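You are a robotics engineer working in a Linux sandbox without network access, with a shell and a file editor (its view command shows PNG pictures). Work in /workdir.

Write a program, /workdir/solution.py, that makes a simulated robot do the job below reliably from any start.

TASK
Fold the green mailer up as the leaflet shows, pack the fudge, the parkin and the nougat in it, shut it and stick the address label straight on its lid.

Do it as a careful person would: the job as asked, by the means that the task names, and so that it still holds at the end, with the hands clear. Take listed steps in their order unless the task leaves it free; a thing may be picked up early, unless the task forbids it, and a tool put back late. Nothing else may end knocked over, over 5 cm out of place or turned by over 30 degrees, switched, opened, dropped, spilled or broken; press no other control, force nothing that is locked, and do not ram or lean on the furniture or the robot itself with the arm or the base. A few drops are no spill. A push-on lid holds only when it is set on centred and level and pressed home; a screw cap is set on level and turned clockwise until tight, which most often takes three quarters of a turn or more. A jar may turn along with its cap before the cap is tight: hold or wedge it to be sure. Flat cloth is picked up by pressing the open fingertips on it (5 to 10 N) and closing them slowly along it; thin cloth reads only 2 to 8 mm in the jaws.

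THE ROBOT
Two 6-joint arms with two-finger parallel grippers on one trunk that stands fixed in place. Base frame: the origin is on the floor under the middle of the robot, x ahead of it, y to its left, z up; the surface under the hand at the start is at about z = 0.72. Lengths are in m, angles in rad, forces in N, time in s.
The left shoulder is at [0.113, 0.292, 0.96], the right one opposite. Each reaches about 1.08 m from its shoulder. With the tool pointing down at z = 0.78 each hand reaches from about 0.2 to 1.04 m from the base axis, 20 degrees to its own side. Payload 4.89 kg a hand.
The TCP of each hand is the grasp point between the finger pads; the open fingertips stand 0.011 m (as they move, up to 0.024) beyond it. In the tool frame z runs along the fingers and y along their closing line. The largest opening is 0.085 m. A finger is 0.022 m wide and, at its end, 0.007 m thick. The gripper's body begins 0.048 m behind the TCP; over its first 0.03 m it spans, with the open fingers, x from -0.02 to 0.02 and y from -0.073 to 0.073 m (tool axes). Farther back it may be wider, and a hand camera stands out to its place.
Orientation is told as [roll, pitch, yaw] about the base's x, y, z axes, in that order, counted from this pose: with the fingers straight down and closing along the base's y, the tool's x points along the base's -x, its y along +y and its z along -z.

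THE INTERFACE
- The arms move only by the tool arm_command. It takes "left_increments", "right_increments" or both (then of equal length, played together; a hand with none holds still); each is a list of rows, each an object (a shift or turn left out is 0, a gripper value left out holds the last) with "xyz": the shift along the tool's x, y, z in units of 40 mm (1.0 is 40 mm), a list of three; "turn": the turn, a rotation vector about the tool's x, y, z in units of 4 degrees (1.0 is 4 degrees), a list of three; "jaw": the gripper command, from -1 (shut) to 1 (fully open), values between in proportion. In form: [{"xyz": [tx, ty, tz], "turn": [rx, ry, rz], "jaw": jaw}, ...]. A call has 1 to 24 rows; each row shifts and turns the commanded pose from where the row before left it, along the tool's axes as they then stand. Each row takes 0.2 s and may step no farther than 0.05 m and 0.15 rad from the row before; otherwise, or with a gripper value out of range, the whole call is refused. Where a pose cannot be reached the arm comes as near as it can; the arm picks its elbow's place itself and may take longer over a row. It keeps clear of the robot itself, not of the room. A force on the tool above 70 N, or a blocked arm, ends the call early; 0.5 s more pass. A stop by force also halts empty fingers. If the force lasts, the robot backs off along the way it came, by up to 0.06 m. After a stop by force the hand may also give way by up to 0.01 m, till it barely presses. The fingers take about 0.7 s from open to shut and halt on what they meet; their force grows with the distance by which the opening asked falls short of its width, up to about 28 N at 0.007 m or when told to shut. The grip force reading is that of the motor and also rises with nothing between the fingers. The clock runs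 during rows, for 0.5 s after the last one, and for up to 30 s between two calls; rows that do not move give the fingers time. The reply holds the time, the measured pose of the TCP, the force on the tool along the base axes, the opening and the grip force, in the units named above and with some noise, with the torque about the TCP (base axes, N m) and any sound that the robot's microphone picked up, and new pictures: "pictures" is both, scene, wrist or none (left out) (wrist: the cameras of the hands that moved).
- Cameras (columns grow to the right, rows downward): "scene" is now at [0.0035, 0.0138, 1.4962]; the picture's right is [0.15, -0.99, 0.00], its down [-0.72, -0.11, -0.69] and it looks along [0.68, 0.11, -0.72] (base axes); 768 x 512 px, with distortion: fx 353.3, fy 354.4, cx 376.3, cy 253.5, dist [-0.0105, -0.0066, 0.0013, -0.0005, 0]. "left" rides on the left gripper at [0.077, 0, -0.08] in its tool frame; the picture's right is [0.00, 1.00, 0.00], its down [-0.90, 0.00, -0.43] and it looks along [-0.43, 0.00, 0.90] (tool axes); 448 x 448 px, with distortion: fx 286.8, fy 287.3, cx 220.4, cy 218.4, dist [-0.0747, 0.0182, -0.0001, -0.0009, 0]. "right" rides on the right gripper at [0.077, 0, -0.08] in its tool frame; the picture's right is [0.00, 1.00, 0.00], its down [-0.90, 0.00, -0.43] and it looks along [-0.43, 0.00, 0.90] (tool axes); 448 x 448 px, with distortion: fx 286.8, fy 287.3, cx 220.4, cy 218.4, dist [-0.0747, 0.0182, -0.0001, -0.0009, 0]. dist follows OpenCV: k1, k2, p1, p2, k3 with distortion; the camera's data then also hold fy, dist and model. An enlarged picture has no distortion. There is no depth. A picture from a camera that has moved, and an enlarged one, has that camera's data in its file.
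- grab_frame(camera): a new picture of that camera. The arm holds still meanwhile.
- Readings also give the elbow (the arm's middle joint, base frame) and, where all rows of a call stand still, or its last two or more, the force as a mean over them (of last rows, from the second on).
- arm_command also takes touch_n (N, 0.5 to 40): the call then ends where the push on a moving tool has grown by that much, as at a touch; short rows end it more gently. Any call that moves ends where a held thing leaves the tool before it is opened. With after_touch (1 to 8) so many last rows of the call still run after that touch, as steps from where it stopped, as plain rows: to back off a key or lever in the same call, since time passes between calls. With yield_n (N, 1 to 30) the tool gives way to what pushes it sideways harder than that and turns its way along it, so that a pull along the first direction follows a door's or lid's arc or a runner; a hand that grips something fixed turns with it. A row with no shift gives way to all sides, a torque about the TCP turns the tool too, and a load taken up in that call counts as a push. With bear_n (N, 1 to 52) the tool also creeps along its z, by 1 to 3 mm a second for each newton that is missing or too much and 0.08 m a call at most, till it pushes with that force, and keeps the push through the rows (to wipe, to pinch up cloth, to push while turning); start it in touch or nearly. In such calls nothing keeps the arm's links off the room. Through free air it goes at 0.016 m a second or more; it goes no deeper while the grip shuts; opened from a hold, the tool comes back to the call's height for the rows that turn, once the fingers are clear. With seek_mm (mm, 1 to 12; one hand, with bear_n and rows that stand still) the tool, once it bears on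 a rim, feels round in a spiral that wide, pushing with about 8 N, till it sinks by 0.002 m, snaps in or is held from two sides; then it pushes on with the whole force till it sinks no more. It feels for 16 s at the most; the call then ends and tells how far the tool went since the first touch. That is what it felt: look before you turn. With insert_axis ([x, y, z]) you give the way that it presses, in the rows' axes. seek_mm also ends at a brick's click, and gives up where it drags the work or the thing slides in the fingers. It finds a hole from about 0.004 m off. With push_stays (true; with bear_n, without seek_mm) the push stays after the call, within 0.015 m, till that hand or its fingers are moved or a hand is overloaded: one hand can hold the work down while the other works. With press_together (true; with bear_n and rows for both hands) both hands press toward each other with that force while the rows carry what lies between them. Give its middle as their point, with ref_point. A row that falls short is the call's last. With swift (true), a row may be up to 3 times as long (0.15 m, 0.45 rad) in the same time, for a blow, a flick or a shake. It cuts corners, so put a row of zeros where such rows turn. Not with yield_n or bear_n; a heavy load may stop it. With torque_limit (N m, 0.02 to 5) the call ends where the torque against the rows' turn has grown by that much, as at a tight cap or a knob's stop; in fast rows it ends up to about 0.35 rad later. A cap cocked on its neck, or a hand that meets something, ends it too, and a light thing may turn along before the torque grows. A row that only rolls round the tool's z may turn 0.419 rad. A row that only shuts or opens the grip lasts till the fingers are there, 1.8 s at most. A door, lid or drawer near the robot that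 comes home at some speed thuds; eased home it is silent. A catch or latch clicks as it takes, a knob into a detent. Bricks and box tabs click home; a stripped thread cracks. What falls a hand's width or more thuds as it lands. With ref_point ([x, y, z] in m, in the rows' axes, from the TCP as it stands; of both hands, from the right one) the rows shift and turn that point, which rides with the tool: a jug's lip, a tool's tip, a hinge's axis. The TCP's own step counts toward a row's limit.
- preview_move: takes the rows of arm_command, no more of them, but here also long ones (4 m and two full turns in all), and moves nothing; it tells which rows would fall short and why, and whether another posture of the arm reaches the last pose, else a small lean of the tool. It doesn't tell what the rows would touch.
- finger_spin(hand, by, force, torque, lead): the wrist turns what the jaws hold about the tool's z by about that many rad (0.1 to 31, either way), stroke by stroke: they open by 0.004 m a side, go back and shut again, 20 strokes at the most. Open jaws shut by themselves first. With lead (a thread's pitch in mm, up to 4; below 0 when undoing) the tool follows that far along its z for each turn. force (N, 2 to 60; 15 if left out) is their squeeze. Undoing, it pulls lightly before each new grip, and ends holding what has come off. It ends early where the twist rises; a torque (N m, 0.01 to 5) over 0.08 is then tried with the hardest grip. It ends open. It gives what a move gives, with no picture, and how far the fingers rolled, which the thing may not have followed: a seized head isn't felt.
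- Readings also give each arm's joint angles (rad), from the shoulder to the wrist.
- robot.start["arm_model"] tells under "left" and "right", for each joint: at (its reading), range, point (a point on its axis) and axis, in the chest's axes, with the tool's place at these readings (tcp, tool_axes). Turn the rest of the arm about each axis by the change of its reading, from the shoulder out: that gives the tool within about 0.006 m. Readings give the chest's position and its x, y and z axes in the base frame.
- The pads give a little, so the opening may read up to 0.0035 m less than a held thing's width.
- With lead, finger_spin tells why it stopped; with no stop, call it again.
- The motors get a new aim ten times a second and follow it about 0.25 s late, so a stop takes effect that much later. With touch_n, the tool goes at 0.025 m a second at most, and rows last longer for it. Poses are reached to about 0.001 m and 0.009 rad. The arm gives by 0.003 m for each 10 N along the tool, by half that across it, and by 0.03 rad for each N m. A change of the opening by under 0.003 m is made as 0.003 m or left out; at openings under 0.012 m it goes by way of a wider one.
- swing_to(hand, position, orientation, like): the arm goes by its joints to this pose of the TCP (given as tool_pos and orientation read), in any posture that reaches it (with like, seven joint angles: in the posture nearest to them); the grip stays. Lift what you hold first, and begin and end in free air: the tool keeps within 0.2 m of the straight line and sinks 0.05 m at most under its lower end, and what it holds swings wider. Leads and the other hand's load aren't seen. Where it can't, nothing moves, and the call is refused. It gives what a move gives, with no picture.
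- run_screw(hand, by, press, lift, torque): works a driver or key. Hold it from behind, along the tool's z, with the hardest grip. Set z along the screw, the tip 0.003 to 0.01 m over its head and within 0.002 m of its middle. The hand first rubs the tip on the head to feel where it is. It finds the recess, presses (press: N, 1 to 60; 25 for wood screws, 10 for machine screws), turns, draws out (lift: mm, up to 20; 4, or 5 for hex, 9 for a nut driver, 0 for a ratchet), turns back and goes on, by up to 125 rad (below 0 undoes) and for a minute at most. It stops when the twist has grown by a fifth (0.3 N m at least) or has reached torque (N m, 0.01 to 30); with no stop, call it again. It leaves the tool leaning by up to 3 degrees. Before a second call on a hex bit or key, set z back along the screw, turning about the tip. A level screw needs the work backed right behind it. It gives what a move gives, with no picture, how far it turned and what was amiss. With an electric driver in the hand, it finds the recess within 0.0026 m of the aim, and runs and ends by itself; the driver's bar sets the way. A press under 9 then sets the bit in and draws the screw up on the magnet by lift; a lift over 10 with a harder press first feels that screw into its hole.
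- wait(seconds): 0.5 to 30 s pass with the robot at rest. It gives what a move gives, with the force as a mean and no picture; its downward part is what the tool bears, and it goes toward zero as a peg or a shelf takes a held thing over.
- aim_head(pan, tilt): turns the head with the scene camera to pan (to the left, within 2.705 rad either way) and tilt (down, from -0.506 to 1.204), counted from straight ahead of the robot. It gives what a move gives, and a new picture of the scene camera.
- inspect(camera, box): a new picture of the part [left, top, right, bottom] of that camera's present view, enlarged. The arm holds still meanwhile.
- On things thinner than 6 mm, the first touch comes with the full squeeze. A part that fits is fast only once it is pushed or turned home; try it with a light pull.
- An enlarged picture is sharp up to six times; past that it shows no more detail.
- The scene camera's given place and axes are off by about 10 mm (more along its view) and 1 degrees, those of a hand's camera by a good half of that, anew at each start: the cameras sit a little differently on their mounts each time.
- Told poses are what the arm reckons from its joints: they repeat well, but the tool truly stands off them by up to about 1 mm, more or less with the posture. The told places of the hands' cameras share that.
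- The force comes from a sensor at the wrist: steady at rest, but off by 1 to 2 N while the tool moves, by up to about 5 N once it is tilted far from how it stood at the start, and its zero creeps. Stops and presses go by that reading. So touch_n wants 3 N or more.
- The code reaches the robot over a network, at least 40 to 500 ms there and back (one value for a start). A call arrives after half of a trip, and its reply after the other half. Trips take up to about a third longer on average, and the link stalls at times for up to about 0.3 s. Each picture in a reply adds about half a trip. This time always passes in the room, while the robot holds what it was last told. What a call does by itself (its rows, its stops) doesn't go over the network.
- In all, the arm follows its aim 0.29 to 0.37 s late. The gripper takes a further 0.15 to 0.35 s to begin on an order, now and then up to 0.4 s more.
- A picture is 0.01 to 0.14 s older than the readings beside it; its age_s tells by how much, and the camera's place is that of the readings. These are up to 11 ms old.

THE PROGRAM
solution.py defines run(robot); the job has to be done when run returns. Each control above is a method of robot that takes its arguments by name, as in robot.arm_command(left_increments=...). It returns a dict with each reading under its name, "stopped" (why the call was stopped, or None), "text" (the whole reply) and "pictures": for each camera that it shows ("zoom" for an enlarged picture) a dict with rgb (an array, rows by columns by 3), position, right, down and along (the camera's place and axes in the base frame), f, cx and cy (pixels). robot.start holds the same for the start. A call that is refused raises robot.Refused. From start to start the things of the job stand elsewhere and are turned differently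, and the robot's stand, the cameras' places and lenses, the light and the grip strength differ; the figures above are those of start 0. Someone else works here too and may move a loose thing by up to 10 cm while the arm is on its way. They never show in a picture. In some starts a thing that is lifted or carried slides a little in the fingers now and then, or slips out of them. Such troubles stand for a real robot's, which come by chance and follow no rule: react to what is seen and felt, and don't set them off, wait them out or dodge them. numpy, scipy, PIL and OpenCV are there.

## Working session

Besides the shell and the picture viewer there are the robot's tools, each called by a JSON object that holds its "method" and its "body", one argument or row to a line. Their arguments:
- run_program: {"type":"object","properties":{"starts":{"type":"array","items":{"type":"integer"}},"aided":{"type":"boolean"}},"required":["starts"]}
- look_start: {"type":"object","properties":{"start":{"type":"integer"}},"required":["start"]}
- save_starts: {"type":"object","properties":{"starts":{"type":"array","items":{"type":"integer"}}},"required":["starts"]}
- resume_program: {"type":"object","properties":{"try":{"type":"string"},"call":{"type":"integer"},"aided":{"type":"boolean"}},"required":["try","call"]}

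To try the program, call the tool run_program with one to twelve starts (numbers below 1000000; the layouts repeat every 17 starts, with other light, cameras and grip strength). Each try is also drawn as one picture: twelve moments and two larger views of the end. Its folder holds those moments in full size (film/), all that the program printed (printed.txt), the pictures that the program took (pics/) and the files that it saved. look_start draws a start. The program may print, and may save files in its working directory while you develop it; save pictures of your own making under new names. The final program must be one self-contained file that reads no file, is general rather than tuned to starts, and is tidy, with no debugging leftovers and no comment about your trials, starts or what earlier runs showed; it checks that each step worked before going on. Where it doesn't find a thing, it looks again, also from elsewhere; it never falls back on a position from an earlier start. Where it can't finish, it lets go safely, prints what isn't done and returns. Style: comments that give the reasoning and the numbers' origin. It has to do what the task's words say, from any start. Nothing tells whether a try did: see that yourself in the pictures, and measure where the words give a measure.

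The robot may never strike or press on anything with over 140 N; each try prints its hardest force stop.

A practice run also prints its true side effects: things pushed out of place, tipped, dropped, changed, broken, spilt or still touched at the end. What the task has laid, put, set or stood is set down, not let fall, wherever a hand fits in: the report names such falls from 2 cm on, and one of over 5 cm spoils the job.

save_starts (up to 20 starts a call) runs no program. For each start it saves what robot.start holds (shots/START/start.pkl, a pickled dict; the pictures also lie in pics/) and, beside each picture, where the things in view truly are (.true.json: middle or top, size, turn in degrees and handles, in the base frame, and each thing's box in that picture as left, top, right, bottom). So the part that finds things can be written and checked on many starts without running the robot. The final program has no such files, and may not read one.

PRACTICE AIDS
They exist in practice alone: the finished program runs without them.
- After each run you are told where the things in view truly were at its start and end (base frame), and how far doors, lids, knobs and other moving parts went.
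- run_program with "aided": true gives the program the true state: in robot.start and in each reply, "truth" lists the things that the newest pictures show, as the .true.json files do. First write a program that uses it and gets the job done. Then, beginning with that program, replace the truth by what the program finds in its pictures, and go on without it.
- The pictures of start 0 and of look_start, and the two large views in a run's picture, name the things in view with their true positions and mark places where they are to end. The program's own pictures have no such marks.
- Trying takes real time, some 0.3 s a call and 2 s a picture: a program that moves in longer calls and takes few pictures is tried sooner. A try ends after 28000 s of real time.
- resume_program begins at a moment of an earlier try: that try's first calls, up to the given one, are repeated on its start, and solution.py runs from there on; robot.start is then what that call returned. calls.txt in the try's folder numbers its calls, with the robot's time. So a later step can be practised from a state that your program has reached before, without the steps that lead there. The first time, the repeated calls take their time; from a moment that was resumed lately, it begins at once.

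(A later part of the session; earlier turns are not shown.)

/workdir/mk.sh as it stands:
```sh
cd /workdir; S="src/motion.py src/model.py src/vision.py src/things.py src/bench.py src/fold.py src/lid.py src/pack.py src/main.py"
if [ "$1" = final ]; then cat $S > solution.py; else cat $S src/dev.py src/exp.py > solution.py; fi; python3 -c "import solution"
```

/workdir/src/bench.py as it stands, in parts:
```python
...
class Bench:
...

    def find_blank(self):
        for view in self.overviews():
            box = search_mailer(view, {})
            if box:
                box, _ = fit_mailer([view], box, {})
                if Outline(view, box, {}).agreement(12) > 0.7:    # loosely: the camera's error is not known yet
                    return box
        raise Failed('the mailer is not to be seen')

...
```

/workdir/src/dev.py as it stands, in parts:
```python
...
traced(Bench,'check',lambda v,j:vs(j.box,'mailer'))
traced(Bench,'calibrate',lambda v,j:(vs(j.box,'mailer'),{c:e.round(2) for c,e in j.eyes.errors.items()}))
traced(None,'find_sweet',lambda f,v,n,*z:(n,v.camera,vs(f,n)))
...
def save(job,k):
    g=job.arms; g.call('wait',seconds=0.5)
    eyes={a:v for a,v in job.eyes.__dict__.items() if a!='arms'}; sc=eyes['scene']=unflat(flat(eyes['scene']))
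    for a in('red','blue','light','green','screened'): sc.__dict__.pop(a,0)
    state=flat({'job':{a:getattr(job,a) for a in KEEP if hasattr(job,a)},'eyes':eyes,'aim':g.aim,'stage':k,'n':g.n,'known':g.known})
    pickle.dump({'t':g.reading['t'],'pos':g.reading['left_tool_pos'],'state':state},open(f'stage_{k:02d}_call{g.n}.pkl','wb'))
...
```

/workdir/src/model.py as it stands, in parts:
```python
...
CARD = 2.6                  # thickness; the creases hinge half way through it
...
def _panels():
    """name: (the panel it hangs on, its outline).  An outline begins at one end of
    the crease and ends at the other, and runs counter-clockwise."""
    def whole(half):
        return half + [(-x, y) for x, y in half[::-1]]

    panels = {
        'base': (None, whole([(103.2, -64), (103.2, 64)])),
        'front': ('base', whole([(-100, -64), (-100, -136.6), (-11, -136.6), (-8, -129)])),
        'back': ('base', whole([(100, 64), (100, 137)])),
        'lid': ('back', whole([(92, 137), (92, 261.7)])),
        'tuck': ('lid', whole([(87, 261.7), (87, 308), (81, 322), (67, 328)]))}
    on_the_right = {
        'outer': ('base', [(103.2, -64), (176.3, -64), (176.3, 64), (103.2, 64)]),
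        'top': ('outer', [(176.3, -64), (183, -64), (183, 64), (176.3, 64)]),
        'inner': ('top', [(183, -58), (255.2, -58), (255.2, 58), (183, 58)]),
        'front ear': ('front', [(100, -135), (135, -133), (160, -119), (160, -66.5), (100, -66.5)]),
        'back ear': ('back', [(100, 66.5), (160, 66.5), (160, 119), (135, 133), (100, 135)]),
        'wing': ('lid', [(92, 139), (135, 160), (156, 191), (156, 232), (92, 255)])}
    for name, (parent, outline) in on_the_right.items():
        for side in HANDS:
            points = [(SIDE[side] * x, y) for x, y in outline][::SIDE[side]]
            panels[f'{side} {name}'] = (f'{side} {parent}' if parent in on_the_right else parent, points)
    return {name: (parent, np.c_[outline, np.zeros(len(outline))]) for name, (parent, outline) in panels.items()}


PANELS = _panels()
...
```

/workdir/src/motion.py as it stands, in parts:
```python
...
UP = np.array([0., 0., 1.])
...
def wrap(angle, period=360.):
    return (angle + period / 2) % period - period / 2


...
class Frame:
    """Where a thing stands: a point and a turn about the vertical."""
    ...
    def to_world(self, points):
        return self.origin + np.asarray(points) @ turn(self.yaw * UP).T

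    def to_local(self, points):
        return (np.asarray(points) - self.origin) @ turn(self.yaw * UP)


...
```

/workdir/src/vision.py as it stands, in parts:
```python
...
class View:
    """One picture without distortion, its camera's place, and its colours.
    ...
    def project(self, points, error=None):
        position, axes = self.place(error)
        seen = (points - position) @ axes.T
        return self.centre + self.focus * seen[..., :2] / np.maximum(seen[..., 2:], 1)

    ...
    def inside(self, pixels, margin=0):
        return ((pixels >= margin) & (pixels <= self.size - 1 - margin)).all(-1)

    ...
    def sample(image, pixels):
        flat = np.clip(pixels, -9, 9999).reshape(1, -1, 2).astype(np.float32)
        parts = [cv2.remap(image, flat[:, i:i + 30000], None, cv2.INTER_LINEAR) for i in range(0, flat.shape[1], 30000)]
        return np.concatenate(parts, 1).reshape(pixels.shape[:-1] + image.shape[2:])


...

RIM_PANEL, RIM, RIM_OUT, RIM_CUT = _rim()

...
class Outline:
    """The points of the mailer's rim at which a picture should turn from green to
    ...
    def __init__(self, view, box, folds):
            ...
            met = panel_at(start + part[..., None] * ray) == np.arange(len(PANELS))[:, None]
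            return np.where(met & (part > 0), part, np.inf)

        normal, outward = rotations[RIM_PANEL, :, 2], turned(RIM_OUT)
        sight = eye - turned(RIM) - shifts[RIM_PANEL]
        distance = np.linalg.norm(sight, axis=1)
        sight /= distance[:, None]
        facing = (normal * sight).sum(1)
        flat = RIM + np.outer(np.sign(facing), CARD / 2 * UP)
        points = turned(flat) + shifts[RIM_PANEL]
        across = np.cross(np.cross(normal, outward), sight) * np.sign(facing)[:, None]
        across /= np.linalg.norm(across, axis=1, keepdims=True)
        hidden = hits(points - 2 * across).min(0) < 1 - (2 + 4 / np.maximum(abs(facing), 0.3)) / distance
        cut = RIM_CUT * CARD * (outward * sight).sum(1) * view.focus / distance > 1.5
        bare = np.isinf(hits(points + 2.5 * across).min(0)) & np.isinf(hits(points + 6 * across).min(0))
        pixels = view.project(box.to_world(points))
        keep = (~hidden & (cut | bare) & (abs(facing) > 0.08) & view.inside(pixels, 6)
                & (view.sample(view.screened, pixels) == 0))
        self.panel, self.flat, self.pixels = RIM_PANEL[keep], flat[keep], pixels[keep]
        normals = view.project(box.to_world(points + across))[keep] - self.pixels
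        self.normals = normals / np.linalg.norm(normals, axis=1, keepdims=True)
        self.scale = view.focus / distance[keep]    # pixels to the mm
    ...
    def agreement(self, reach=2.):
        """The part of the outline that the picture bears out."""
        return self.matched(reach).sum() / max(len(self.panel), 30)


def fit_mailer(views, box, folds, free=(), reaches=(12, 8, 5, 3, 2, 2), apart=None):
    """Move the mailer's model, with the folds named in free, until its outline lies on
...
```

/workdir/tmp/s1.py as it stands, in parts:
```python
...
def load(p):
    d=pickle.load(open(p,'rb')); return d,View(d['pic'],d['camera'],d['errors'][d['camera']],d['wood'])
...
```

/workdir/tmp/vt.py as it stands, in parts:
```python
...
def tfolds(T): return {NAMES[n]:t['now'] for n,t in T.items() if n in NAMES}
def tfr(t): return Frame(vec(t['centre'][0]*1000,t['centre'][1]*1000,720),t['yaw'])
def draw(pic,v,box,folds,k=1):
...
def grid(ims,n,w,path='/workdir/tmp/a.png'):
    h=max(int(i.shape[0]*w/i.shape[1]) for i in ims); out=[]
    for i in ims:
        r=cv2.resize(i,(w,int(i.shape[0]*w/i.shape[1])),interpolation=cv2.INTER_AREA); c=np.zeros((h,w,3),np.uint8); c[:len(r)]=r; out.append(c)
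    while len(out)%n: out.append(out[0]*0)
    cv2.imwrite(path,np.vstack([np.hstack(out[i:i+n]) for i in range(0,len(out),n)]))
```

```bash
cd /workdir; for s in 19 22 17 21; do echo "=== $s"; tail -n 22 runs/052_start$s/log.txt | cut -c1-260 | grep -v '^  File\|^    ' | tail -n 8; ls runs/052_start$s/snaps | tail -n 9 | tr '\n' ' '; done; cat tmp/s1.py tmp/sn.py; cat tmp/vt.py
```

```text
=== 19
[184 454s] travel<look_down<overviews |l [-297.7 165.5 340.1] e=[0.6 0.7 0.3] F=[-0.4 -0. 0.9] o=84.7 bw=88 lbe=86 lfe=84 box=[-4. -1. 1.],-0.8,0
[186 458s] travel<park<overviews |l [-518. -85.4 298.9] e=[-0.7 0.7 -1.1] F=[0.1 1.1 0.8] o=0.0 box=[-4. -1. 1.],-0.8,0
[189 462s] travel<look_down<overviews |r [301. 166.5 339.5] e=[-0.8 -0.8 -0.5] F=[ 0.1 -0.3 0. ] o=85.1 rbe=90 rfe=90 riw=97 row=90 rwt=83 box=[-4. -1. 1.],-0.8,0
[191 465s] travel<park<overviews |r [522.5 -81.6 299.8] e=[-0.3 0.1 -0.2] F=[-0.5 -0.5 -0.4] o=0.0 box=[-4. -1. 1.],-0.8,0
!! see: Failed the mailer is not to be seen
===== FAILED l(self.fold_side, hand), lambda: hand in self.locked, 'a side wall does not lock')
<run_path>.Failed: the mailer is not to be seen

181_grab-overviews-see_scene.pkl 182_zoom-picture-see_scene.pkl 183_zoom-picture-see_scene.pkl 185_grab-look_down-overviews_left.pkl 187_zoom-picture-see_scene.pkl 188_zoom-picture-see_scene.pkl 190_grab-look_down-overviews_right.pkl 192_zoom-picture-see_scene.pkl 193_zoom-picture-see_scene.pkl === 22
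[296 586s] travel<look_down<overviews |l [-299. 169.1 339.9] e=[-0.5 -0.1 -0.1] F=[-0.5 -1.1 -0.3] o=85.3 bw=88 lbe=84 lfe=85 box=[-5. -1. 1.],-0.4,0
[298 590s] travel<park<overviews |l [-520.7 -79.4 300.3] e=[-0.5 -0.2 0.3] F=[-0.5 -0.2 0.5] o=0.0 box=[-5. -1. 1.],-0.4,0
[301 594s] travel<look_down<overviews |r [302.3 165.1 340. ] e=[0.8 0.2 0.1] F=[ 0.2 -0.5 -0.6] o=84.8 rbe=90 rfe=90 riw=98 row=90 rwt=82 box=[-5. -1. 1.],-0.4,0
[303 597s] travel<park<overviews |r [519.9 -87. 300. ] e=[ 0.3 -0.4 -0. ] F=[-0.9 0. -0.4] o=0.0 box=[-5. -1. 1.],-0.4,0
!! see: Failed the mailer is not to be seen
===== FAILED l(self.fold_side, hand), lambda: hand in self.locked, 'a side wall does not lock')
<run_path>.Failed: the mailer is not to be seen

293_grab-overviews-see_scene.pkl 294_zoom-picture-see_scene.pkl 295_zoom-picture-see_scene.pkl 297_grab-look_down-overviews_left.pkl 299_zoom-picture-see_scene.pkl 300_zoom-picture-see_scene.pkl 302_grab-look_down-overviews_right.pkl 304_zoom-picture-see_scene.pkl 305_zoom-picture-see_scene.pkl === 17
[346 777s] travel<look_down<overviews |l [-297.6 166.6 341.4] e=[1.7 1. 1.4] F=[-0.5 -0.1 -0.1] o=85.1 bw=89 lbe=90 lfe=90 liw=96 llw=97 low=90 lwt=83 tf=47 box=[-0. 2. 1.],1.1,0
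[348 780s] travel<park<overviews |l [-513.9 -87.9 301.6] e=[0.8 0.6 1.6] F=[ 0.2 0.3 -0.4] o=0.0 box=[-0. 2. 1.],1.1,0
[351 786s] travel<look_down<overviews |r [301.4 176.1 340.3] e=[ 0.8 -0.8 0.4] F=[ 0.4 -0.3 0.2] o=84.8 bw=89 rbe=90 rfe=90 riw=96 rlw=96 row=90 rwt=84 tf=47 box=[-0. 2. 1.],1.1,0
[353 789s] travel<park<overviews |r [525.7 -69.9 299.1] e=[ 0.5 -1. -0.9] F=[ 0.3 0.1 -0.4] o=0.0 box=[-0. 2. 1.],1.1,0
!! see: Failed the mailer is not to be seen
===== FAILED e_tuck, lambda: self.folds['tuck'] > 35, 'the tuck does not stay bent', tuck=48)
<run_path>.Failed: the mailer is not to be seen

343_grab-overviews-see_scene.pkl 344_zoom-picture-see_scene.pkl 345_zoom-picture-see_scene.pkl 347_grab-look_down-overviews_left.pkl 349_zoom-picture-see_scene.pkl 350_zoom-picture-see_scene.pkl 352_grab-look_down-overviews_right.pkl 354_zoom-picture-see_scene.pkl 355_zoom-picture-see_scene.pkl === 21
[390 805s] travel<look_down<overviews |l [-297.7 161.1 340. ] e=[ 1.8 1.3 -0. ] F=[ 0.3 -0.6 0.2] o=85.2 bw=90 lbe=90 lfe=90 liw=95 llw=97 low=90 lwt=84 tf=47 box=[0. 2. 1.],0.2,0
[392 808s] travel<park<overviews |l [-513.5 -93.6 301.1] e=[0.6 1.3 1.1] F=[0.5 0.1 0.3] o=0.0 box=[0. 2. 1.],0.2,0
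[395 812s] travel<look_down<overviews |r [300.6 173.7 338.8] e=[ 0.2 1. -1.2] F=[-0.2 -0.1 0.1] o=85.2 bw=90 rbe=90 rfe=90 riw=96 rlw=96 row=90 rwt=83 tf=47 box=[0. 2. 1.],0.2,0
[397 814s] travel<park<overviews |r [526.1 -72.3 299.6] e=[ 0.3 0.3 -0.4] F=[-0.5 0.7 0.1] o=0.0 box=[0. 2. 1.],0.2,0
!! see: Failed the mailer is not to be seen
===== FAILED e_tuck, lambda: self.folds['tuck'] > 35, 'the tuck does not stay bent', tuck=48)
<run_path>.Failed: the mailer is not to be seen

387_grab-overviews-see_scene.pkl 388_zoom-picture-see_scene.pkl 389_zoom-picture-see_scene.pkl 391_grab-look_down-overviews_left.pkl 393_zoom-picture-see_scene.pkl 394_zoom-picture-see_scene.pkl 396_grab-look_down-overviews_right.pkl 398_zoom-picture-see_scene.pkl 399_zoom-picture-see_scene.pkl from vt import *
import glob,solution
def load(p):
    d=pickle.load(open(p,'rb')); return d,View(d['pic'],d['camera'],d['errors'][d['camera']],d['wood'])
if __name__=='__main__':
  for p in glob.glob('/workdir/runs/051_start22/snaps/108*')+glob.glob('/workdir/runs/051_start22/snaps/110*'):
    d,v=load(p); m=wrapper_mask(v,'nougat')
    count, labels, stats, centres = cv2.connectedComponentsWithStats(m.astype(np.uint8))
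    for n in range(1,count):
        mid=v.on_level(centres[n][None],728)[0]; sc=v.focus/np.linalg.norm(mid-v.place()[0]); print(stats[n],np.hypot(*stats[n,2:4])/sc/85)
    print(list(fit_blocks(v,m,block(*SWEETS['nougat'],0,16),720)))
# sn.py RUN_START n w call call ... -> tmp/a.png
import sys,glob,pickle,cv2,numpy as np
r,s=sys.argv[1].split('_'); n,w=int(sys.argv[2]),int(sys.argv[3]); ims=[]
for c in sys.argv[4:]:
    for p in sorted(glob.glob(f'/workdir/runs/{r}_start{s}/snaps/{int(c):03d}_*')):
        d=pickle.load(open(p,'rb')); im=d['pic']['rgb'][:,:,::-1].copy()
        im=cv2.resize(im,(w,int(im.shape[0]*w/im.shape[1])),interpolation=cv2.INTER_AREA if w<im.shape[1] else cv2.INTER_CUBIC)
        cv2.putText(im,p.split('/')[-1][:-4][:40],(3,14),0,.45,(0,0,255),1); ims.append(im)
h=max(i.shape[0] for i in ims); ims=[np.vstack([i,np.zeros((h-len(i),w,3),np.uint8)]) for i in ims]
while len(ims)%n: ims.append(ims[0]*0)
cv2.imwrite('/workdir/tmp/a.png',np.vstack([np.hstack(ims[i:i+n]) for i in range(0,len(ims),n)]))
import pickle,cv2,numpy as np,json,sys,time
sys.path.insert(0,'/workdir')
from solution import *
NAMES={'front wall':'front','back wall':'back','lid':'lid','tuck flap':'tuck'}
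for h in HANDS: NAMES.update({f'{h} outer wall':f'{h} outer',f'{h} wall top':f'{h} top',f'{h} inner wall':f'{h} inner',f'{h} front ear':f'{h} front ear',f'{h} back ear':f'{h} back ear',f'{h} lid wing':f'{h} wing'})
def tfolds(T): return {NAMES[n]:t['now'] for n,t in T.items() if n in NAMES}
def tfr(t): return Frame(vec(t['centre'][0]*1000,t['centre'][1]*1000,720),t['yaw'])
def draw(pic,v,box,folds,k=1):
    rgb=pic['rgb']
    if 'dist' in pic: rgb=cv2.undistort(rgb,np.array([[pic['f'],0,pic['cx']],[0,pic['fy'],pic['cy']],[0,0,1]]),np.array(pic['dist']),None,np.array([[pic['f'],0,pic['cx']],[0,pic['f'],pic['cy']],[0,0,1]]))
    im=cv2.resize(rgb[:,:,::-1],None,fx=k,fy=k,interpolation=cv2.INTER_CUBIC)
    o=Outline(v,box,folds); m=o.matched()
    for p,c,n,f in zip(o.pixels,m,o.normals,o.off if len(m) else []):
        q=(p+.5)*k-.5
        cv2.circle(im,tuple(np.int32(q*16)),20,(255,255,0) if c>.5 else (0,0,255),-1,cv2.LINE_AA,4)
        if c>.5: cv2.line(im,tuple(np.int32(q*16)),tuple(np.int32((q+n*f*k*8)*16)),(255,255,255),1,cv2.LINE_AA,4)
    return im
def grid(ims,n,w,path='/workdir/tmp/a.png'):
    h=max(int(i.shape[0]*w/i.shape[1]) for i in ims); out=[]
    for i in ims:
        r=cv2.resize(i,(w,int(i.shape[0]*w/i.shape[1])),interpolation=cv2.INTER_AREA); c=np.zeros((h,w,3),np.uint8); c[:len(r)]=r; out.append(c)
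    while len(out)%n: out.append(out[0]*0)
    cv2.imwrite(path,np.vstack([np.hstack(out[i:i+n]) for i in range(0,len(out),n)]))
```

```bash
cd /workdir; sh mk.sh final; cat > tmp/s2.py <<'E'
from s1 import *
ims=[]
for s,c in ((19,180),(22,292),(17,342),(21,386)):
    p=sorted(glob.glob(f'/workdir/runs/052_start{s}/snaps/{c}_*'))[0]
    d,v=load(p); T=d['truth']; box=Frame(*d['box']); folds=dict(d['folds'])
    if s in (17,21): folds['tuck']=48
    b,f=fit_mailer([v],box,folds,{'lid'}|({'tuck'} if 'tuck' in folds else set()))
    tb=tfr(T['mailer'])
    print(s,p[-30:],Outline(v,b,f).agreement(),Outline(v,b,f).agreement(3),b.to_local(tb.origin).round(1),round(tb.yaw-b.yaw,1),{k:round(a) for k,a in f.items()},'\n   T',{k:round(a) for k,a in tfolds(T).items()})
    ims.append(draw(d['pic'],v,b,f,1))
print(ims[0].shape)
grid(ims,2,800)
E
cd tmp; python3 s2.py
```

```text
19 180_zoom-picture-see_scene.pkl 0.628077 0.8005188 [ 0.9 -0.3  0. ] -0.4 {'front': 90, 'back': 90, 'lid': -3, 'left front ear': 86, 'left back ear': 87, 'right front ear': 90, 'right back ear': 90, 'right outer': 90, 'right top': 82, 'right inner': 98} 
   T {'left top': 1, 'left inner': 0, 'left outer': 0, 'left back ear': 86, 'left front ear': 84, 'left wing': 0, 'back': 85, 'right wing': 0, 'front': 88, 'lid': 1, 'right back ear': 90, 'right outer': 90, 'right top': 83, 'right front ear': 90, 'tuck': 1, 'right inner': 97}
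22 292_zoom-picture-see_scene.pkl 0.63532704 0.8226345 [-0.3  0.4  0. ] -0.6 {'front': 90, 'back': 90, 'lid': -3, 'left front ear': 86, 'left back ear': 86, 'right front ear': 90, 'right back ear': 90, 'right outer': 90, 'right top': 82, 'right inner': 98} 
   T {'left wing': 0, 'right inner': 98, 'left back ear': 84, 'right top': 82, 'lid': 1, 'right back ear': 90, 'back': 83, 'right wing': 0, 'tuck': 1, 'right outer': 90, 'left outer': 0, 'front': 88, 'left top': 1, 'right front ear': 90, 'left front ear': 85, 'left inner': 0}
17 342_zoom-picture-see_scene.pkl 0.64743686 0.70527923 [0.2 1.3 0. ] 0.9 {'front': 90, 'back': 90, 'lid': -2, 'left front ear': 90, 'left back ear': 90, 'right front ear': 90, 'right back ear': 90, 'right outer': 90, 'right top': 82, 'right inner': 98, 'left outer': 90, 'left top': 82, 'left inner': 98, 'left wing': 97, 'right wing': 97, 'tuck': 48} 
   T {'left front ear': 90, 'right top': 84, 'right inner': 96, 'right outer': 90, 'right back ear': 90, 'right front ear': 90, 'front': 90, 'right wing': 96, 'back': 89, 'left outer': 90, 'left back ear': 90, 'lid': -1, 'left top': 83, 'left inner': 96, 'left wing': 97, 'tuck': 47}
21 386_zoom-picture-see_scene.pkl 0.6353946 0.7178476 [1.1 0.3 0. ] -0.3 {'front': 90, 'back': 90, 'lid': -1, 'left front ear': 90, 'left back ear': 90, 'right front ear': 90, 'right back ear': 90, 'right outer': 90, 'right top': 82, 'right inner': 98, 'left outer': 90, 'left top': 82, 'left inner': 98, 'left wing': 99, 'right wing': 97, 'tuck': 48} 
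   T {'tuck': 47, 'lid': 0, 'right wing': 96, 'left wing': 97, 'back': 90, 'right back ear': 90, 'left back ear': 90, 'front': 90, 'right front ear': 90, 'right outer': 90, 'left outer': 90, 'right top': 83, 'left front ear': 90, 'left top': 84, 'right inner': 96, 'left inner': 95}
(512, 768, 3)
```

View /workdir/tmp/a.png

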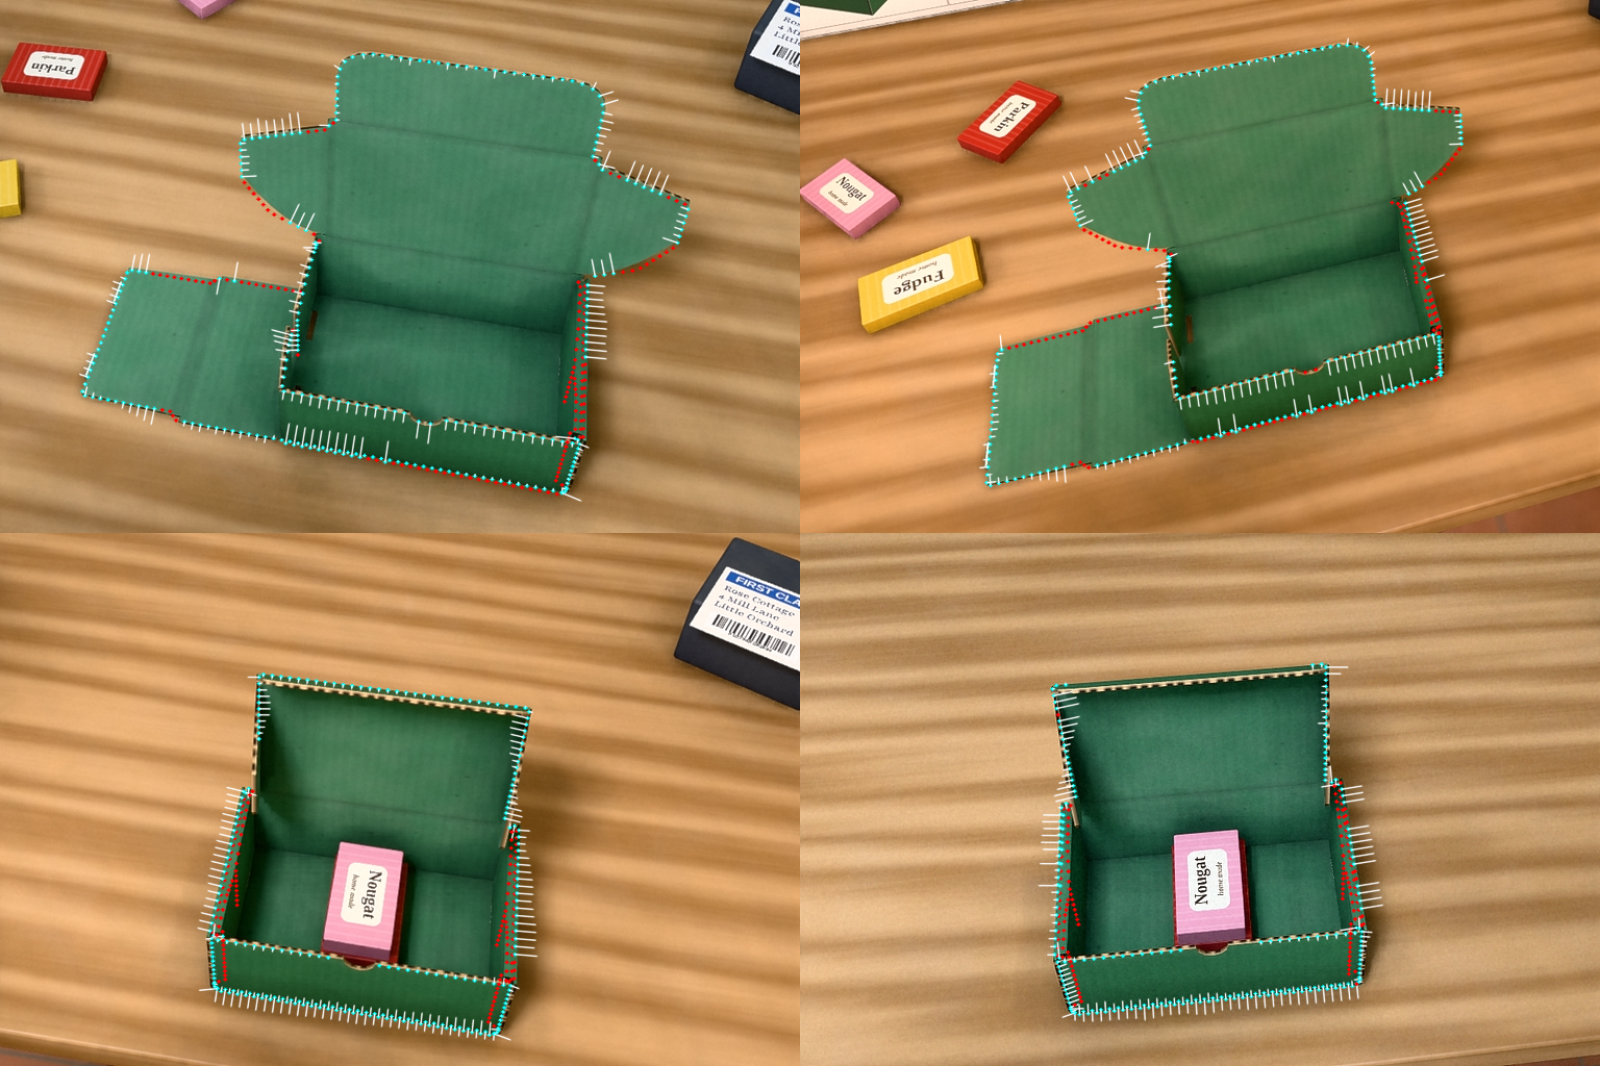

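```bash
cd /workdir/tmp; cat > s3.py <<'E'
from s1 import *
K=3; xs=np.arange(-270,270,1/K); ys=np.arange(340,-150,-1/K)
P=np.dstack([*np.meshgrid(xs,ys),np.full((len(ys),len(xs)),CARD)])
acc=np.zeros(P.shape[:2]); n=np.zeros(P.shape[:2]); rgbacc=np.zeros(P.shape)
for s in (17,19,20,21,22,23,27,28,29,30,31,33):
    ps=sorted(glob.glob(f'/workdir/runs/052_start{s}/snaps/*'))
    later=pickle.load(open([p for p in ps if 'calibrate' not in p and 'find_blank' not in p][0],'rb'))
    box=Frame(*later['box'])
    for p in [p for p in ps if 'look_down-calibrate' in p][-4:]:
        d=pickle.load(open(p,'rb')); v=View(d['pic'],d['camera'],later['errors'][d['camera']],d['wood'])
        px=v.project(box.to_world(P)); ok=v.inside(px,3)&(v.sample(v.screened,px)==0)
        acc+=ok*v.sample(v.green,px); n+=ok
g=acc/np.maximum(n,1); np.save('blank.npy',g)
im=cv2.cvtColor(np.uint8(g*200),cv2.COLOR_GRAY2BGR)
for name,(_,o) in PANELS.items():
    cv2.polylines(im,[np.int32(16*np.c_[(o[:,0]+270)*K,(340-o[:,1])*K])],True,(0,0,255),1,cv2.LINE_AA,4)
cv2.imwrite('a.png',im[:,270*K-40*K:])
def edge(a,b):
    t=np.linspace(0,1,200)[:,None]; q=np.array(a)*(1-t)+np.array(b)*t; out=[]
    for m in (1,-1):
        pr=ndimage.map_coordinates(g,[(340-q[:,1])*K,(m*q[:,0]+270)*K],order=1); h=(pr[:20].mean()+pr[-20:].mean())/2
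        out.append(q[np.argmax(pr<h)])
    return np.mean(out,0).round(1).tolist()
print('wing low',[edge((x,200),(x,137+ (x>100)*0)) for x in (96,100,110,120,130,140,148)])
print('wing end',[edge((140,y),(170,y)) for y in (185,190,195,200,210,220,228)])
print('wing top',[edge((x,220),(x,270)) for x in (96,100,110,120,130,140,150)])
print('inner',[edge((x,45),(x,75)) for x in (170,178,181,185,190,200,220,240,250)],[edge((x,-45),(x,-75)) for x in (170,178,181,185,190,200,220,240,250)])
print('inner end',[edge((245,y),(265,y)) for y in range(-55,56,10)])
print('tuck',[edge((x,300),(x,338)) for x in (0,40,60,67,72,78,82)],[edge((70,y),(100,y)) for y in (270,290,300,308,315)])
print('front',[edge((x,-120),(x,-147)) for x in (0,4,8,11,14,50,95,105,115,125,135,145,155)],[edge((145,y),(170,y)) for y in (-75,-90,-110,-118)])
print('back ear',[edge((x,115),(x,140)) for x in (115,125,135,145,155)])
E
python3 s3.py
```

```text
wing low [[96.0, 142.1], [100.0, 142.1], [110.0, 144.6], [120.0, 150.6], [130.0, 158.8], [140.0, 169.9], [148.0, 180.5]]
wing end [[150.9, 185.0], [154.1, 190.0], [156.0, 195.0], [156.1, 200.0], [156.1, 210.0], [156.1, 220.0], [156.1, 228.0]]
wing top [[96.0, 253.9], [100.0, 252.4], [110.0, 249.1], [120.0, 245.5], [130.0, 242.0], [140.0, 238.5], [150.0, 234.8]]
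inner [[170.0, 65.1], [178.0, 62.2], [181.0, 60.9], [185.0, 60.6], [190.0, 60.5], [200.0, 60.2], [220.0, 59.2], [240.0, 58.3], [250.0, 57.9]] [[170.0, -65.3], [178.0, -62.1], [181.0, -60.9], [185.0, -60.8], [190.0, -60.7], [200.0, -60.4], [220.0, -59.6], [240.0, -58.7], [250.0, -58.3]]
inner end [[254.5, -55.0], [255.8, -45.0], [256.4, -35.0], [256.3, -25.0], [254.6, -15.0], [254.7, -5.0], [254.7, 5.0], [254.7, 15.0], [256.5, 25.0], [256.5, 35.0], [255.9, 45.0], [254.5, 55.0]]
tuck [[0.0, 328.5], [40.0, 328.6], [60.0, 328.6], [67.0, 328.4], [72.0, 327.3], [78.0, 324.3], [82.0, 320.8]] [[87.1, 270.0], [87.3, 290.0], [87.2, 300.0], [87.0, 308.0], [85.5, 315.0]]
front [[0.0, -126.8], [4.0, -127.5], [8.0, -130.1], [11.0, -134.5], [14.0, -136.8], [50.0, -137.2], [95.0, -137.1], [105.0, -134.7], [115.0, -134.2], [125.0, -133.4], [135.0, -132.3], [145.0, -127.5], [155.0, -123.4]] [[159.9, -75.0], [159.9, -90.0], [159.9, -110.0], [159.4, -118.0]]
back ear [[115.0, 133.8], [125.0, 133.0], [135.0, 132.0], [145.0, 127.1], [155.0, 121.7]]
```

View /workdir/tmp/a.png

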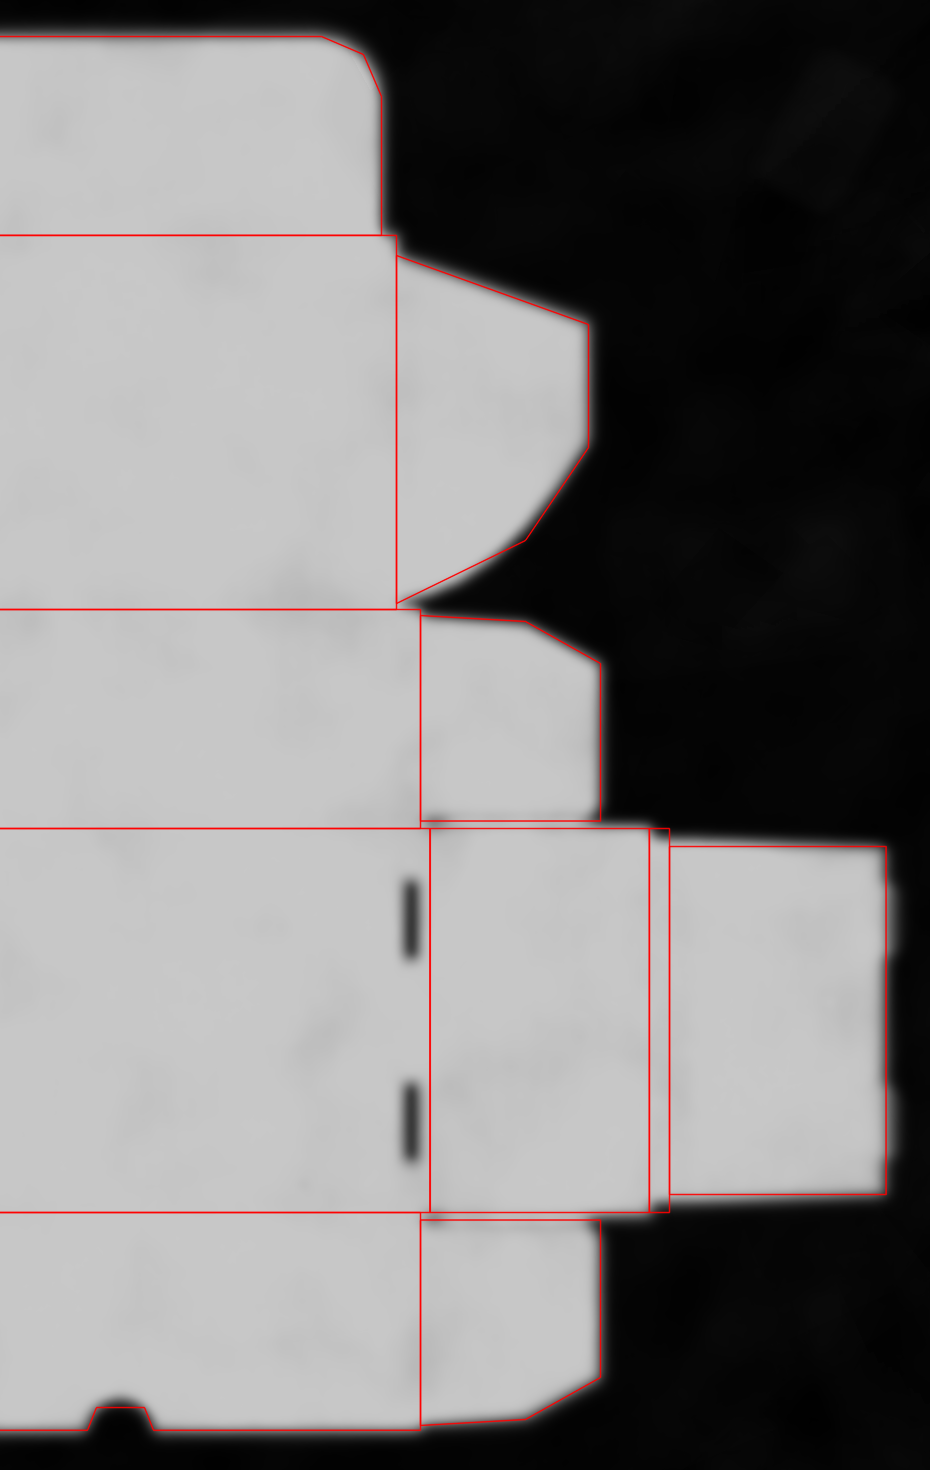

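```bash
cd /workdir; cp -r src old/src_ctx6; python3 - <<'E'
import re
p='src/model.py'; s=open(p).read()
s=s.replace("[(-100, -64), (-100, -136.6), (-11, -136.6), (-8, -129)]","[(-100, -64), (-100, -136.8), (-12, -136.8), (-7, -128.5)]")
s=s.replace("(87, 308), (81, 322), (67, 328)]","(87, 310), (82, 322), (69, 328.3)]")
s=s.replace("'top': ('outer', [(176.3, -64), (183, -64), (183, 64), (176.3, 64)])","'top': ('outer', [(176.3, -61), (183, -61), (183, 61), (176.3, 61)])")
s=s.replace("[(183, -58), (255.2, -58), (255.2, 58), (183, 58)]","[(183, -60.7), (255.2, -57.8), (255.2, 57.8), (183, 60.7)]")
s=s.replace("(135, -133), (160, -119)","(135, -132.3), (160, -120)").replace("(160, 119), (135, 133)","(160, 120), (135, 132.3)")
s=s.replace("[(92, 139), (135, 160), (156, 191), (156, 232), (92, 255)]","[(92, 140), (109, 143.7), (128, 156.5), (156, 191.5), (156, 232.3), (92, 255)]")
open(p,'w').write(s)
p='src/vision.py'; s=open(p).read()
s=s.replace("flat = RIM + np.outer(np.sign(facing), CARD / 2 * UP)\n","flat = RIM + CARD / 2 * (np.outer(np.sign(facing), UP) + RIM_OUT * ~RIM_CUT[:, None])   # a crease bulges\n")
s=s.replace("""        cut = RIM_CUT * CARD""","""        walled_in = ['ear' in name and folds.get(name.split()[0] + ' inner', 0) > 45 for name in PANELS]
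        hidden |= np.array(walled_in)[RIM_PANEL]
        cut = RIM_CUT * CARD""")
open(p,'w').write(s)
E
sh mk.sh final; cd tmp; python3 s2.py | grep -v '  T'
```

```text
19 180_zoom-picture-see_scene.pkl 0.79573005 0.9257148 [ 0.6 -1.9  0. ] -0.6 {'front': 90, 'back': 90, 'lid': -3, 'left front ear': 86, 'left back ear': 87, 'right front ear': 90, 'right back ear': 90, 'right outer': 90, 'right top': 82, 'right inner': 98} 
22 292_zoom-picture-see_scene.pkl 0.7949884 0.8493096 [-0.6 -1.4  0. ] -0.8 {'front': 90, 'back': 90, 'lid': -3, 'left front ear': 86, 'left back ear': 86, 'right front ear': 90, 'right back ear': 90, 'right outer': 90, 'right top': 82, 'right inner': 98} 
17 342_zoom-picture-see_scene.pkl 0.6920192 0.78689545 [0.2 1.1 0. ] 0.7 {'front': 90, 'back': 90, 'lid': -10, 'left front ear': 90, 'left back ear': 90, 'right front ear': 90, 'right back ear': 90, 'right outer': 90, 'right top': 82, 'right inner': 98, 'left outer': 90, 'left top': 82, 'left inner': 98, 'left wing': 97, 'right wing': 97, 'tuck': 48} 
21 386_zoom-picture-see_scene.pkl 0.7562342 0.9071092 [0.4 0.2 0. ] -0.3 {'front': 90, 'back': 90, 'lid': -7, 'left front ear': 90, 'left back ear': 90, 'right front ear': 90, 'right back ear': 90, 'right outer': 90, 'right top': 82, 'right inner': 98, 'left outer': 90, 'left top': 82, 'left inner': 98, 'left wing': 99, 'right wing': 97, 'tuck': 48} 
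(512, 768, 3)
```

View /workdir/tmp/a.png

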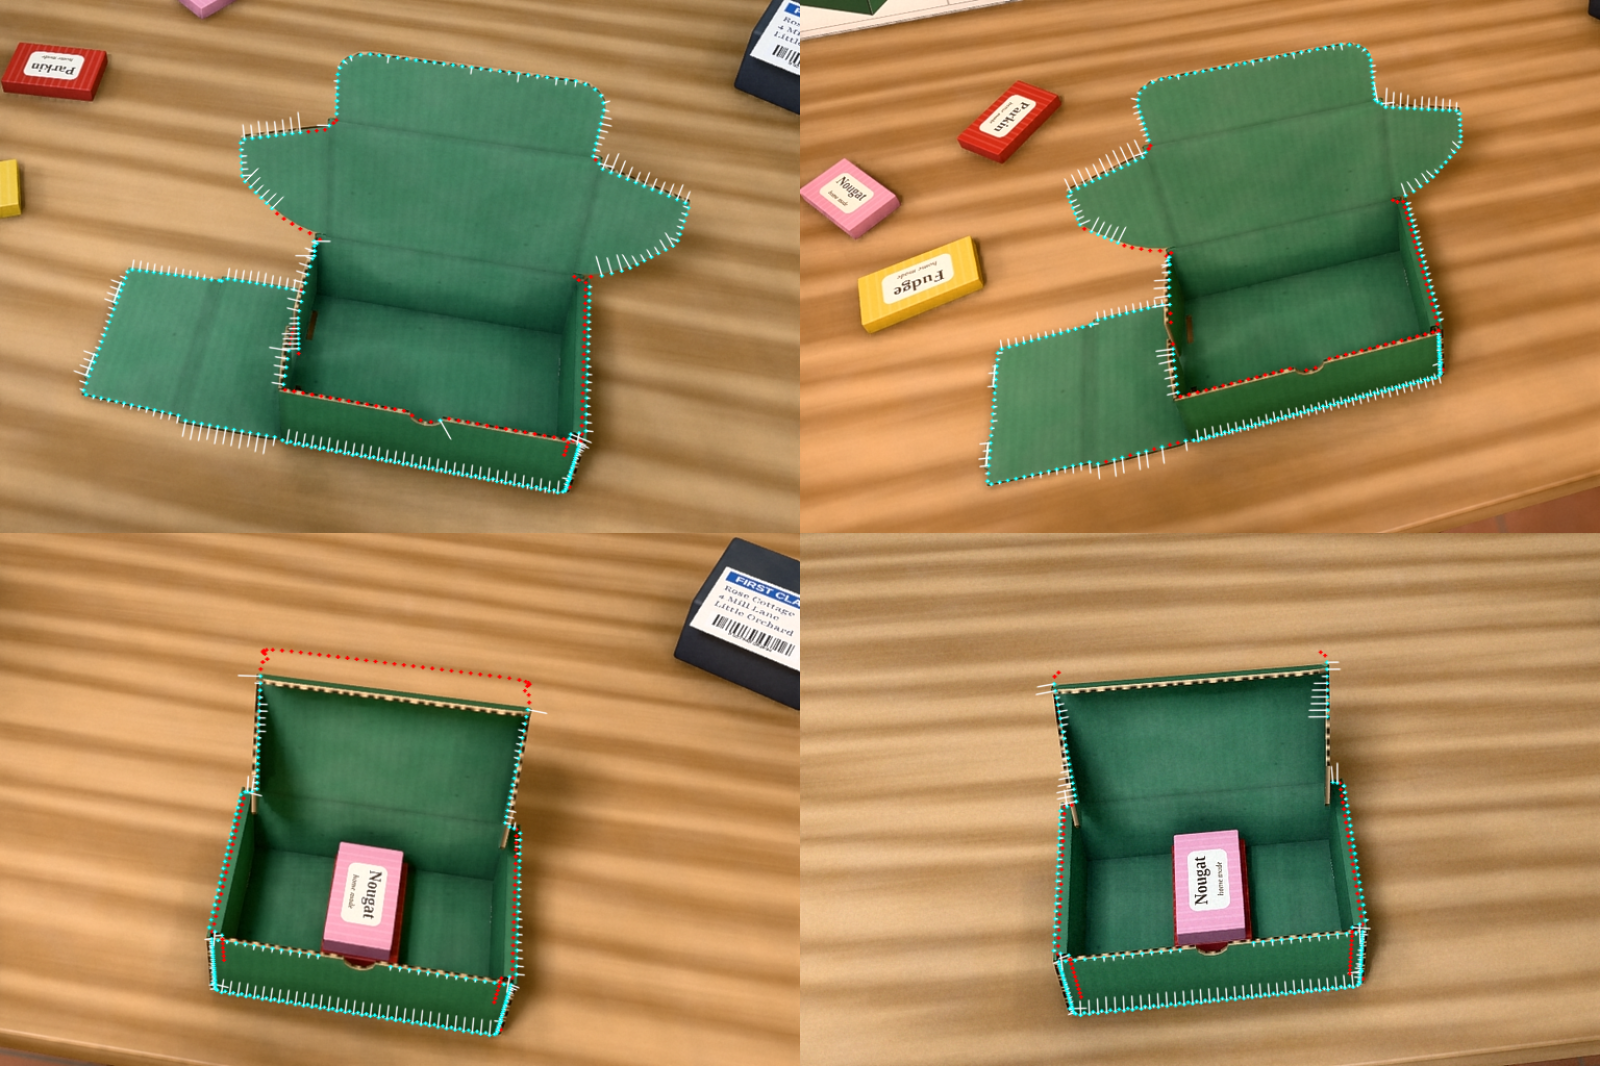

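```bash
cd /workdir; sed -i 's/RIM_OUT \* ~RIM_CUT\[:, None\])   # a crease bulges/BULGE * RIM_OUT * ~RIM_CUT[:, None])   # a crease bulges/; s/^RIM_PANEL, RIM, RIM_OUT, RIM_CUT = _rim()/&\nBULGE = 0.5/' src/vision.py; sh mk.sh final; cd tmp; cat > s4.py <<'E'
from s1 import *
import collections
data=[]
for s in (17,19,20,21,22,23,27,29,30,33):
    ps=sorted(glob.glob(f'/workdir/runs/052_start{s}/snaps/*'))
    for p,q in zip(ps,ps[1:]):
        if 'zoom-picture-see' in p and 'see' not in q.split('/')[-1]:
            d,v=load(p); f=pickle.load(open(q,'rb'))['folds']
            if 'mailer' not in d['truth']: continue
            st='flat' if not f else 'front' if 'back' not in f else 'walls' if 'right outer' not in f else 'one' if 'left outer' not in f else 'tray' if 'left wing' not in f else 'wings' if 'tuck' not in f else 'tuck' if f['lid']<30 else 'shut'
            if st in('tray','wings','tuck'): f['lid']=0
            data.append((st,v,Frame(*d['box']),f,tfr(d['truth']['mailer'])))
for bulge in (0,0.5,1):
    solution.BULGE=bulge; R=collections.defaultdict(list)
    for st,v,box,f,tb in data:
        b,g=fit_mailer([v],box,f,({'front','back','lid'}&set(f)) if st in('front','walls','one') else ())
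        R[st].append([*b.to_local(tb.origin)[:2],wrap(tb.yaw-b.yaw),Outline(v,b,g).agreement(),Outline(v,b,g).agreement(3)])
    print('bulge',bulge)
    for st,r in R.items():
        r=np.array(r); print(f'  {st:6}',len(r),r[:,:3].mean(0).round(1),r[:,:3].std(0).round(1),'agree',r[:,3:].mean(0).round(2),r[:,3:].min(0).round(2))
E
python3 s4.py
```

```text
bulge 0
  front  21 [0.  0.2 0. ] [1.2 0.9 0.3] agree [0.97 0.98] [0.95 0.96]
  walls  31 [ 0.6 -0.6  0.1] [0.8 1.1 0.5] agree [0.96 0.99] [0.92 0.96]
  one    13 [ 0.5  0.2 -0.1] [0.7 1.2 0.4] agree [0.9  0.94] [0.86 0.89]
  tray   9 [ 0.8 -0.1  0.3] [1.2 1.1 0.6] agree [0.81 0.89] [0.56 0.73]
  wings  20 [0.6 0.2 0.2] [0.9 1.  0.5] agree [0.69 0.81] [0.6 0.7]
  flat   11 [10.6 15.9  1. ] [26.2 27.5  4. ] agree [0.7  0.71] [0.08 0.08]
  tuck   6 [ 0.8 -0.   0. ] [0.8 1.1 0.4] agree [0.76 0.89] [0.65 0.71]
  shut   16 [0.6 0.4 0.1] [1.5 1.  0.5] agree [0.79 0.9 ] [0.64 0.79]
bulge 0.5
  front  21 [0.  0.2 0. ] [1.2 0.9 0.3] agree [0.97 0.98] [0.95 0.96]
  walls  31 [ 0.6 -0.3  0.1] [0.8 1.  0.5] agree [0.97 0.99] [0.92 0.96]
  one    13 [ 0.4 -0.1 -0.1] [0.8 1.1 0.4] agree [0.91 0.95] [0.87 0.9 ]
  tray   9 [ 0.7 -0.   0.3] [1.1 1.1 0.6] agree [0.82 0.91] [0.58 0.74]
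  wings  20 [0.6 0.3 0.2] [1.  1.  0.4] agree [0.7  0.84] [0.61 0.75]
  flat   11 [10.6 15.9  1. ] [26.2 27.5  4. ] agree [0.7 0.7] [0.08 0.08]
  tuck   6 [ 0.9 -0.3 -0.1] [0.8 1.1 0.3] agree [0.78 0.93] [0.71 0.88]
  shut   16 [0.7 0.4 0.1] [1.2 0.8 0.5] agree [0.81 0.93] [0.7 0.9]
bulge 1
  front  21 [0.  0.1 0. ] [1.2 1.  0.3] agree [0.97 0.98] [0.95 0.96]
  walls  31 [ 0.6 -0.5  0.1] [0.8 1.  0.5] agree [0.97 0.98] [0.93 0.96]
  one    13 [ 0.5 -0.5 -0.1] [0.8 1.1 0.5] agree [0.9  0.95] [0.85 0.92]
  tray   9 [ 0.5 -0.2  0.3] [1.1 1.  0.6] agree [0.82 0.92] [0.57 0.74]
  wings  20 [ 0.5 -0.   0.2] [1.  1.  0.4] agree [0.7  0.85] [0.6  0.75]
  flat   11 [10.6 15.9  1. ] [26.1 27.5  4. ] agree [0.7 0.7] [0.08 0.08]
  tuck   6 [ 0.8 -0.5 -0.1] [0.9 1.2 0.3] agree [0.81 0.95] [0.72 0.89]
  shut   16 [0.7 0.3 0.1] [1.1 0.8 0.4] agree [0.75 0.94] [0.61 0.9 ]
```

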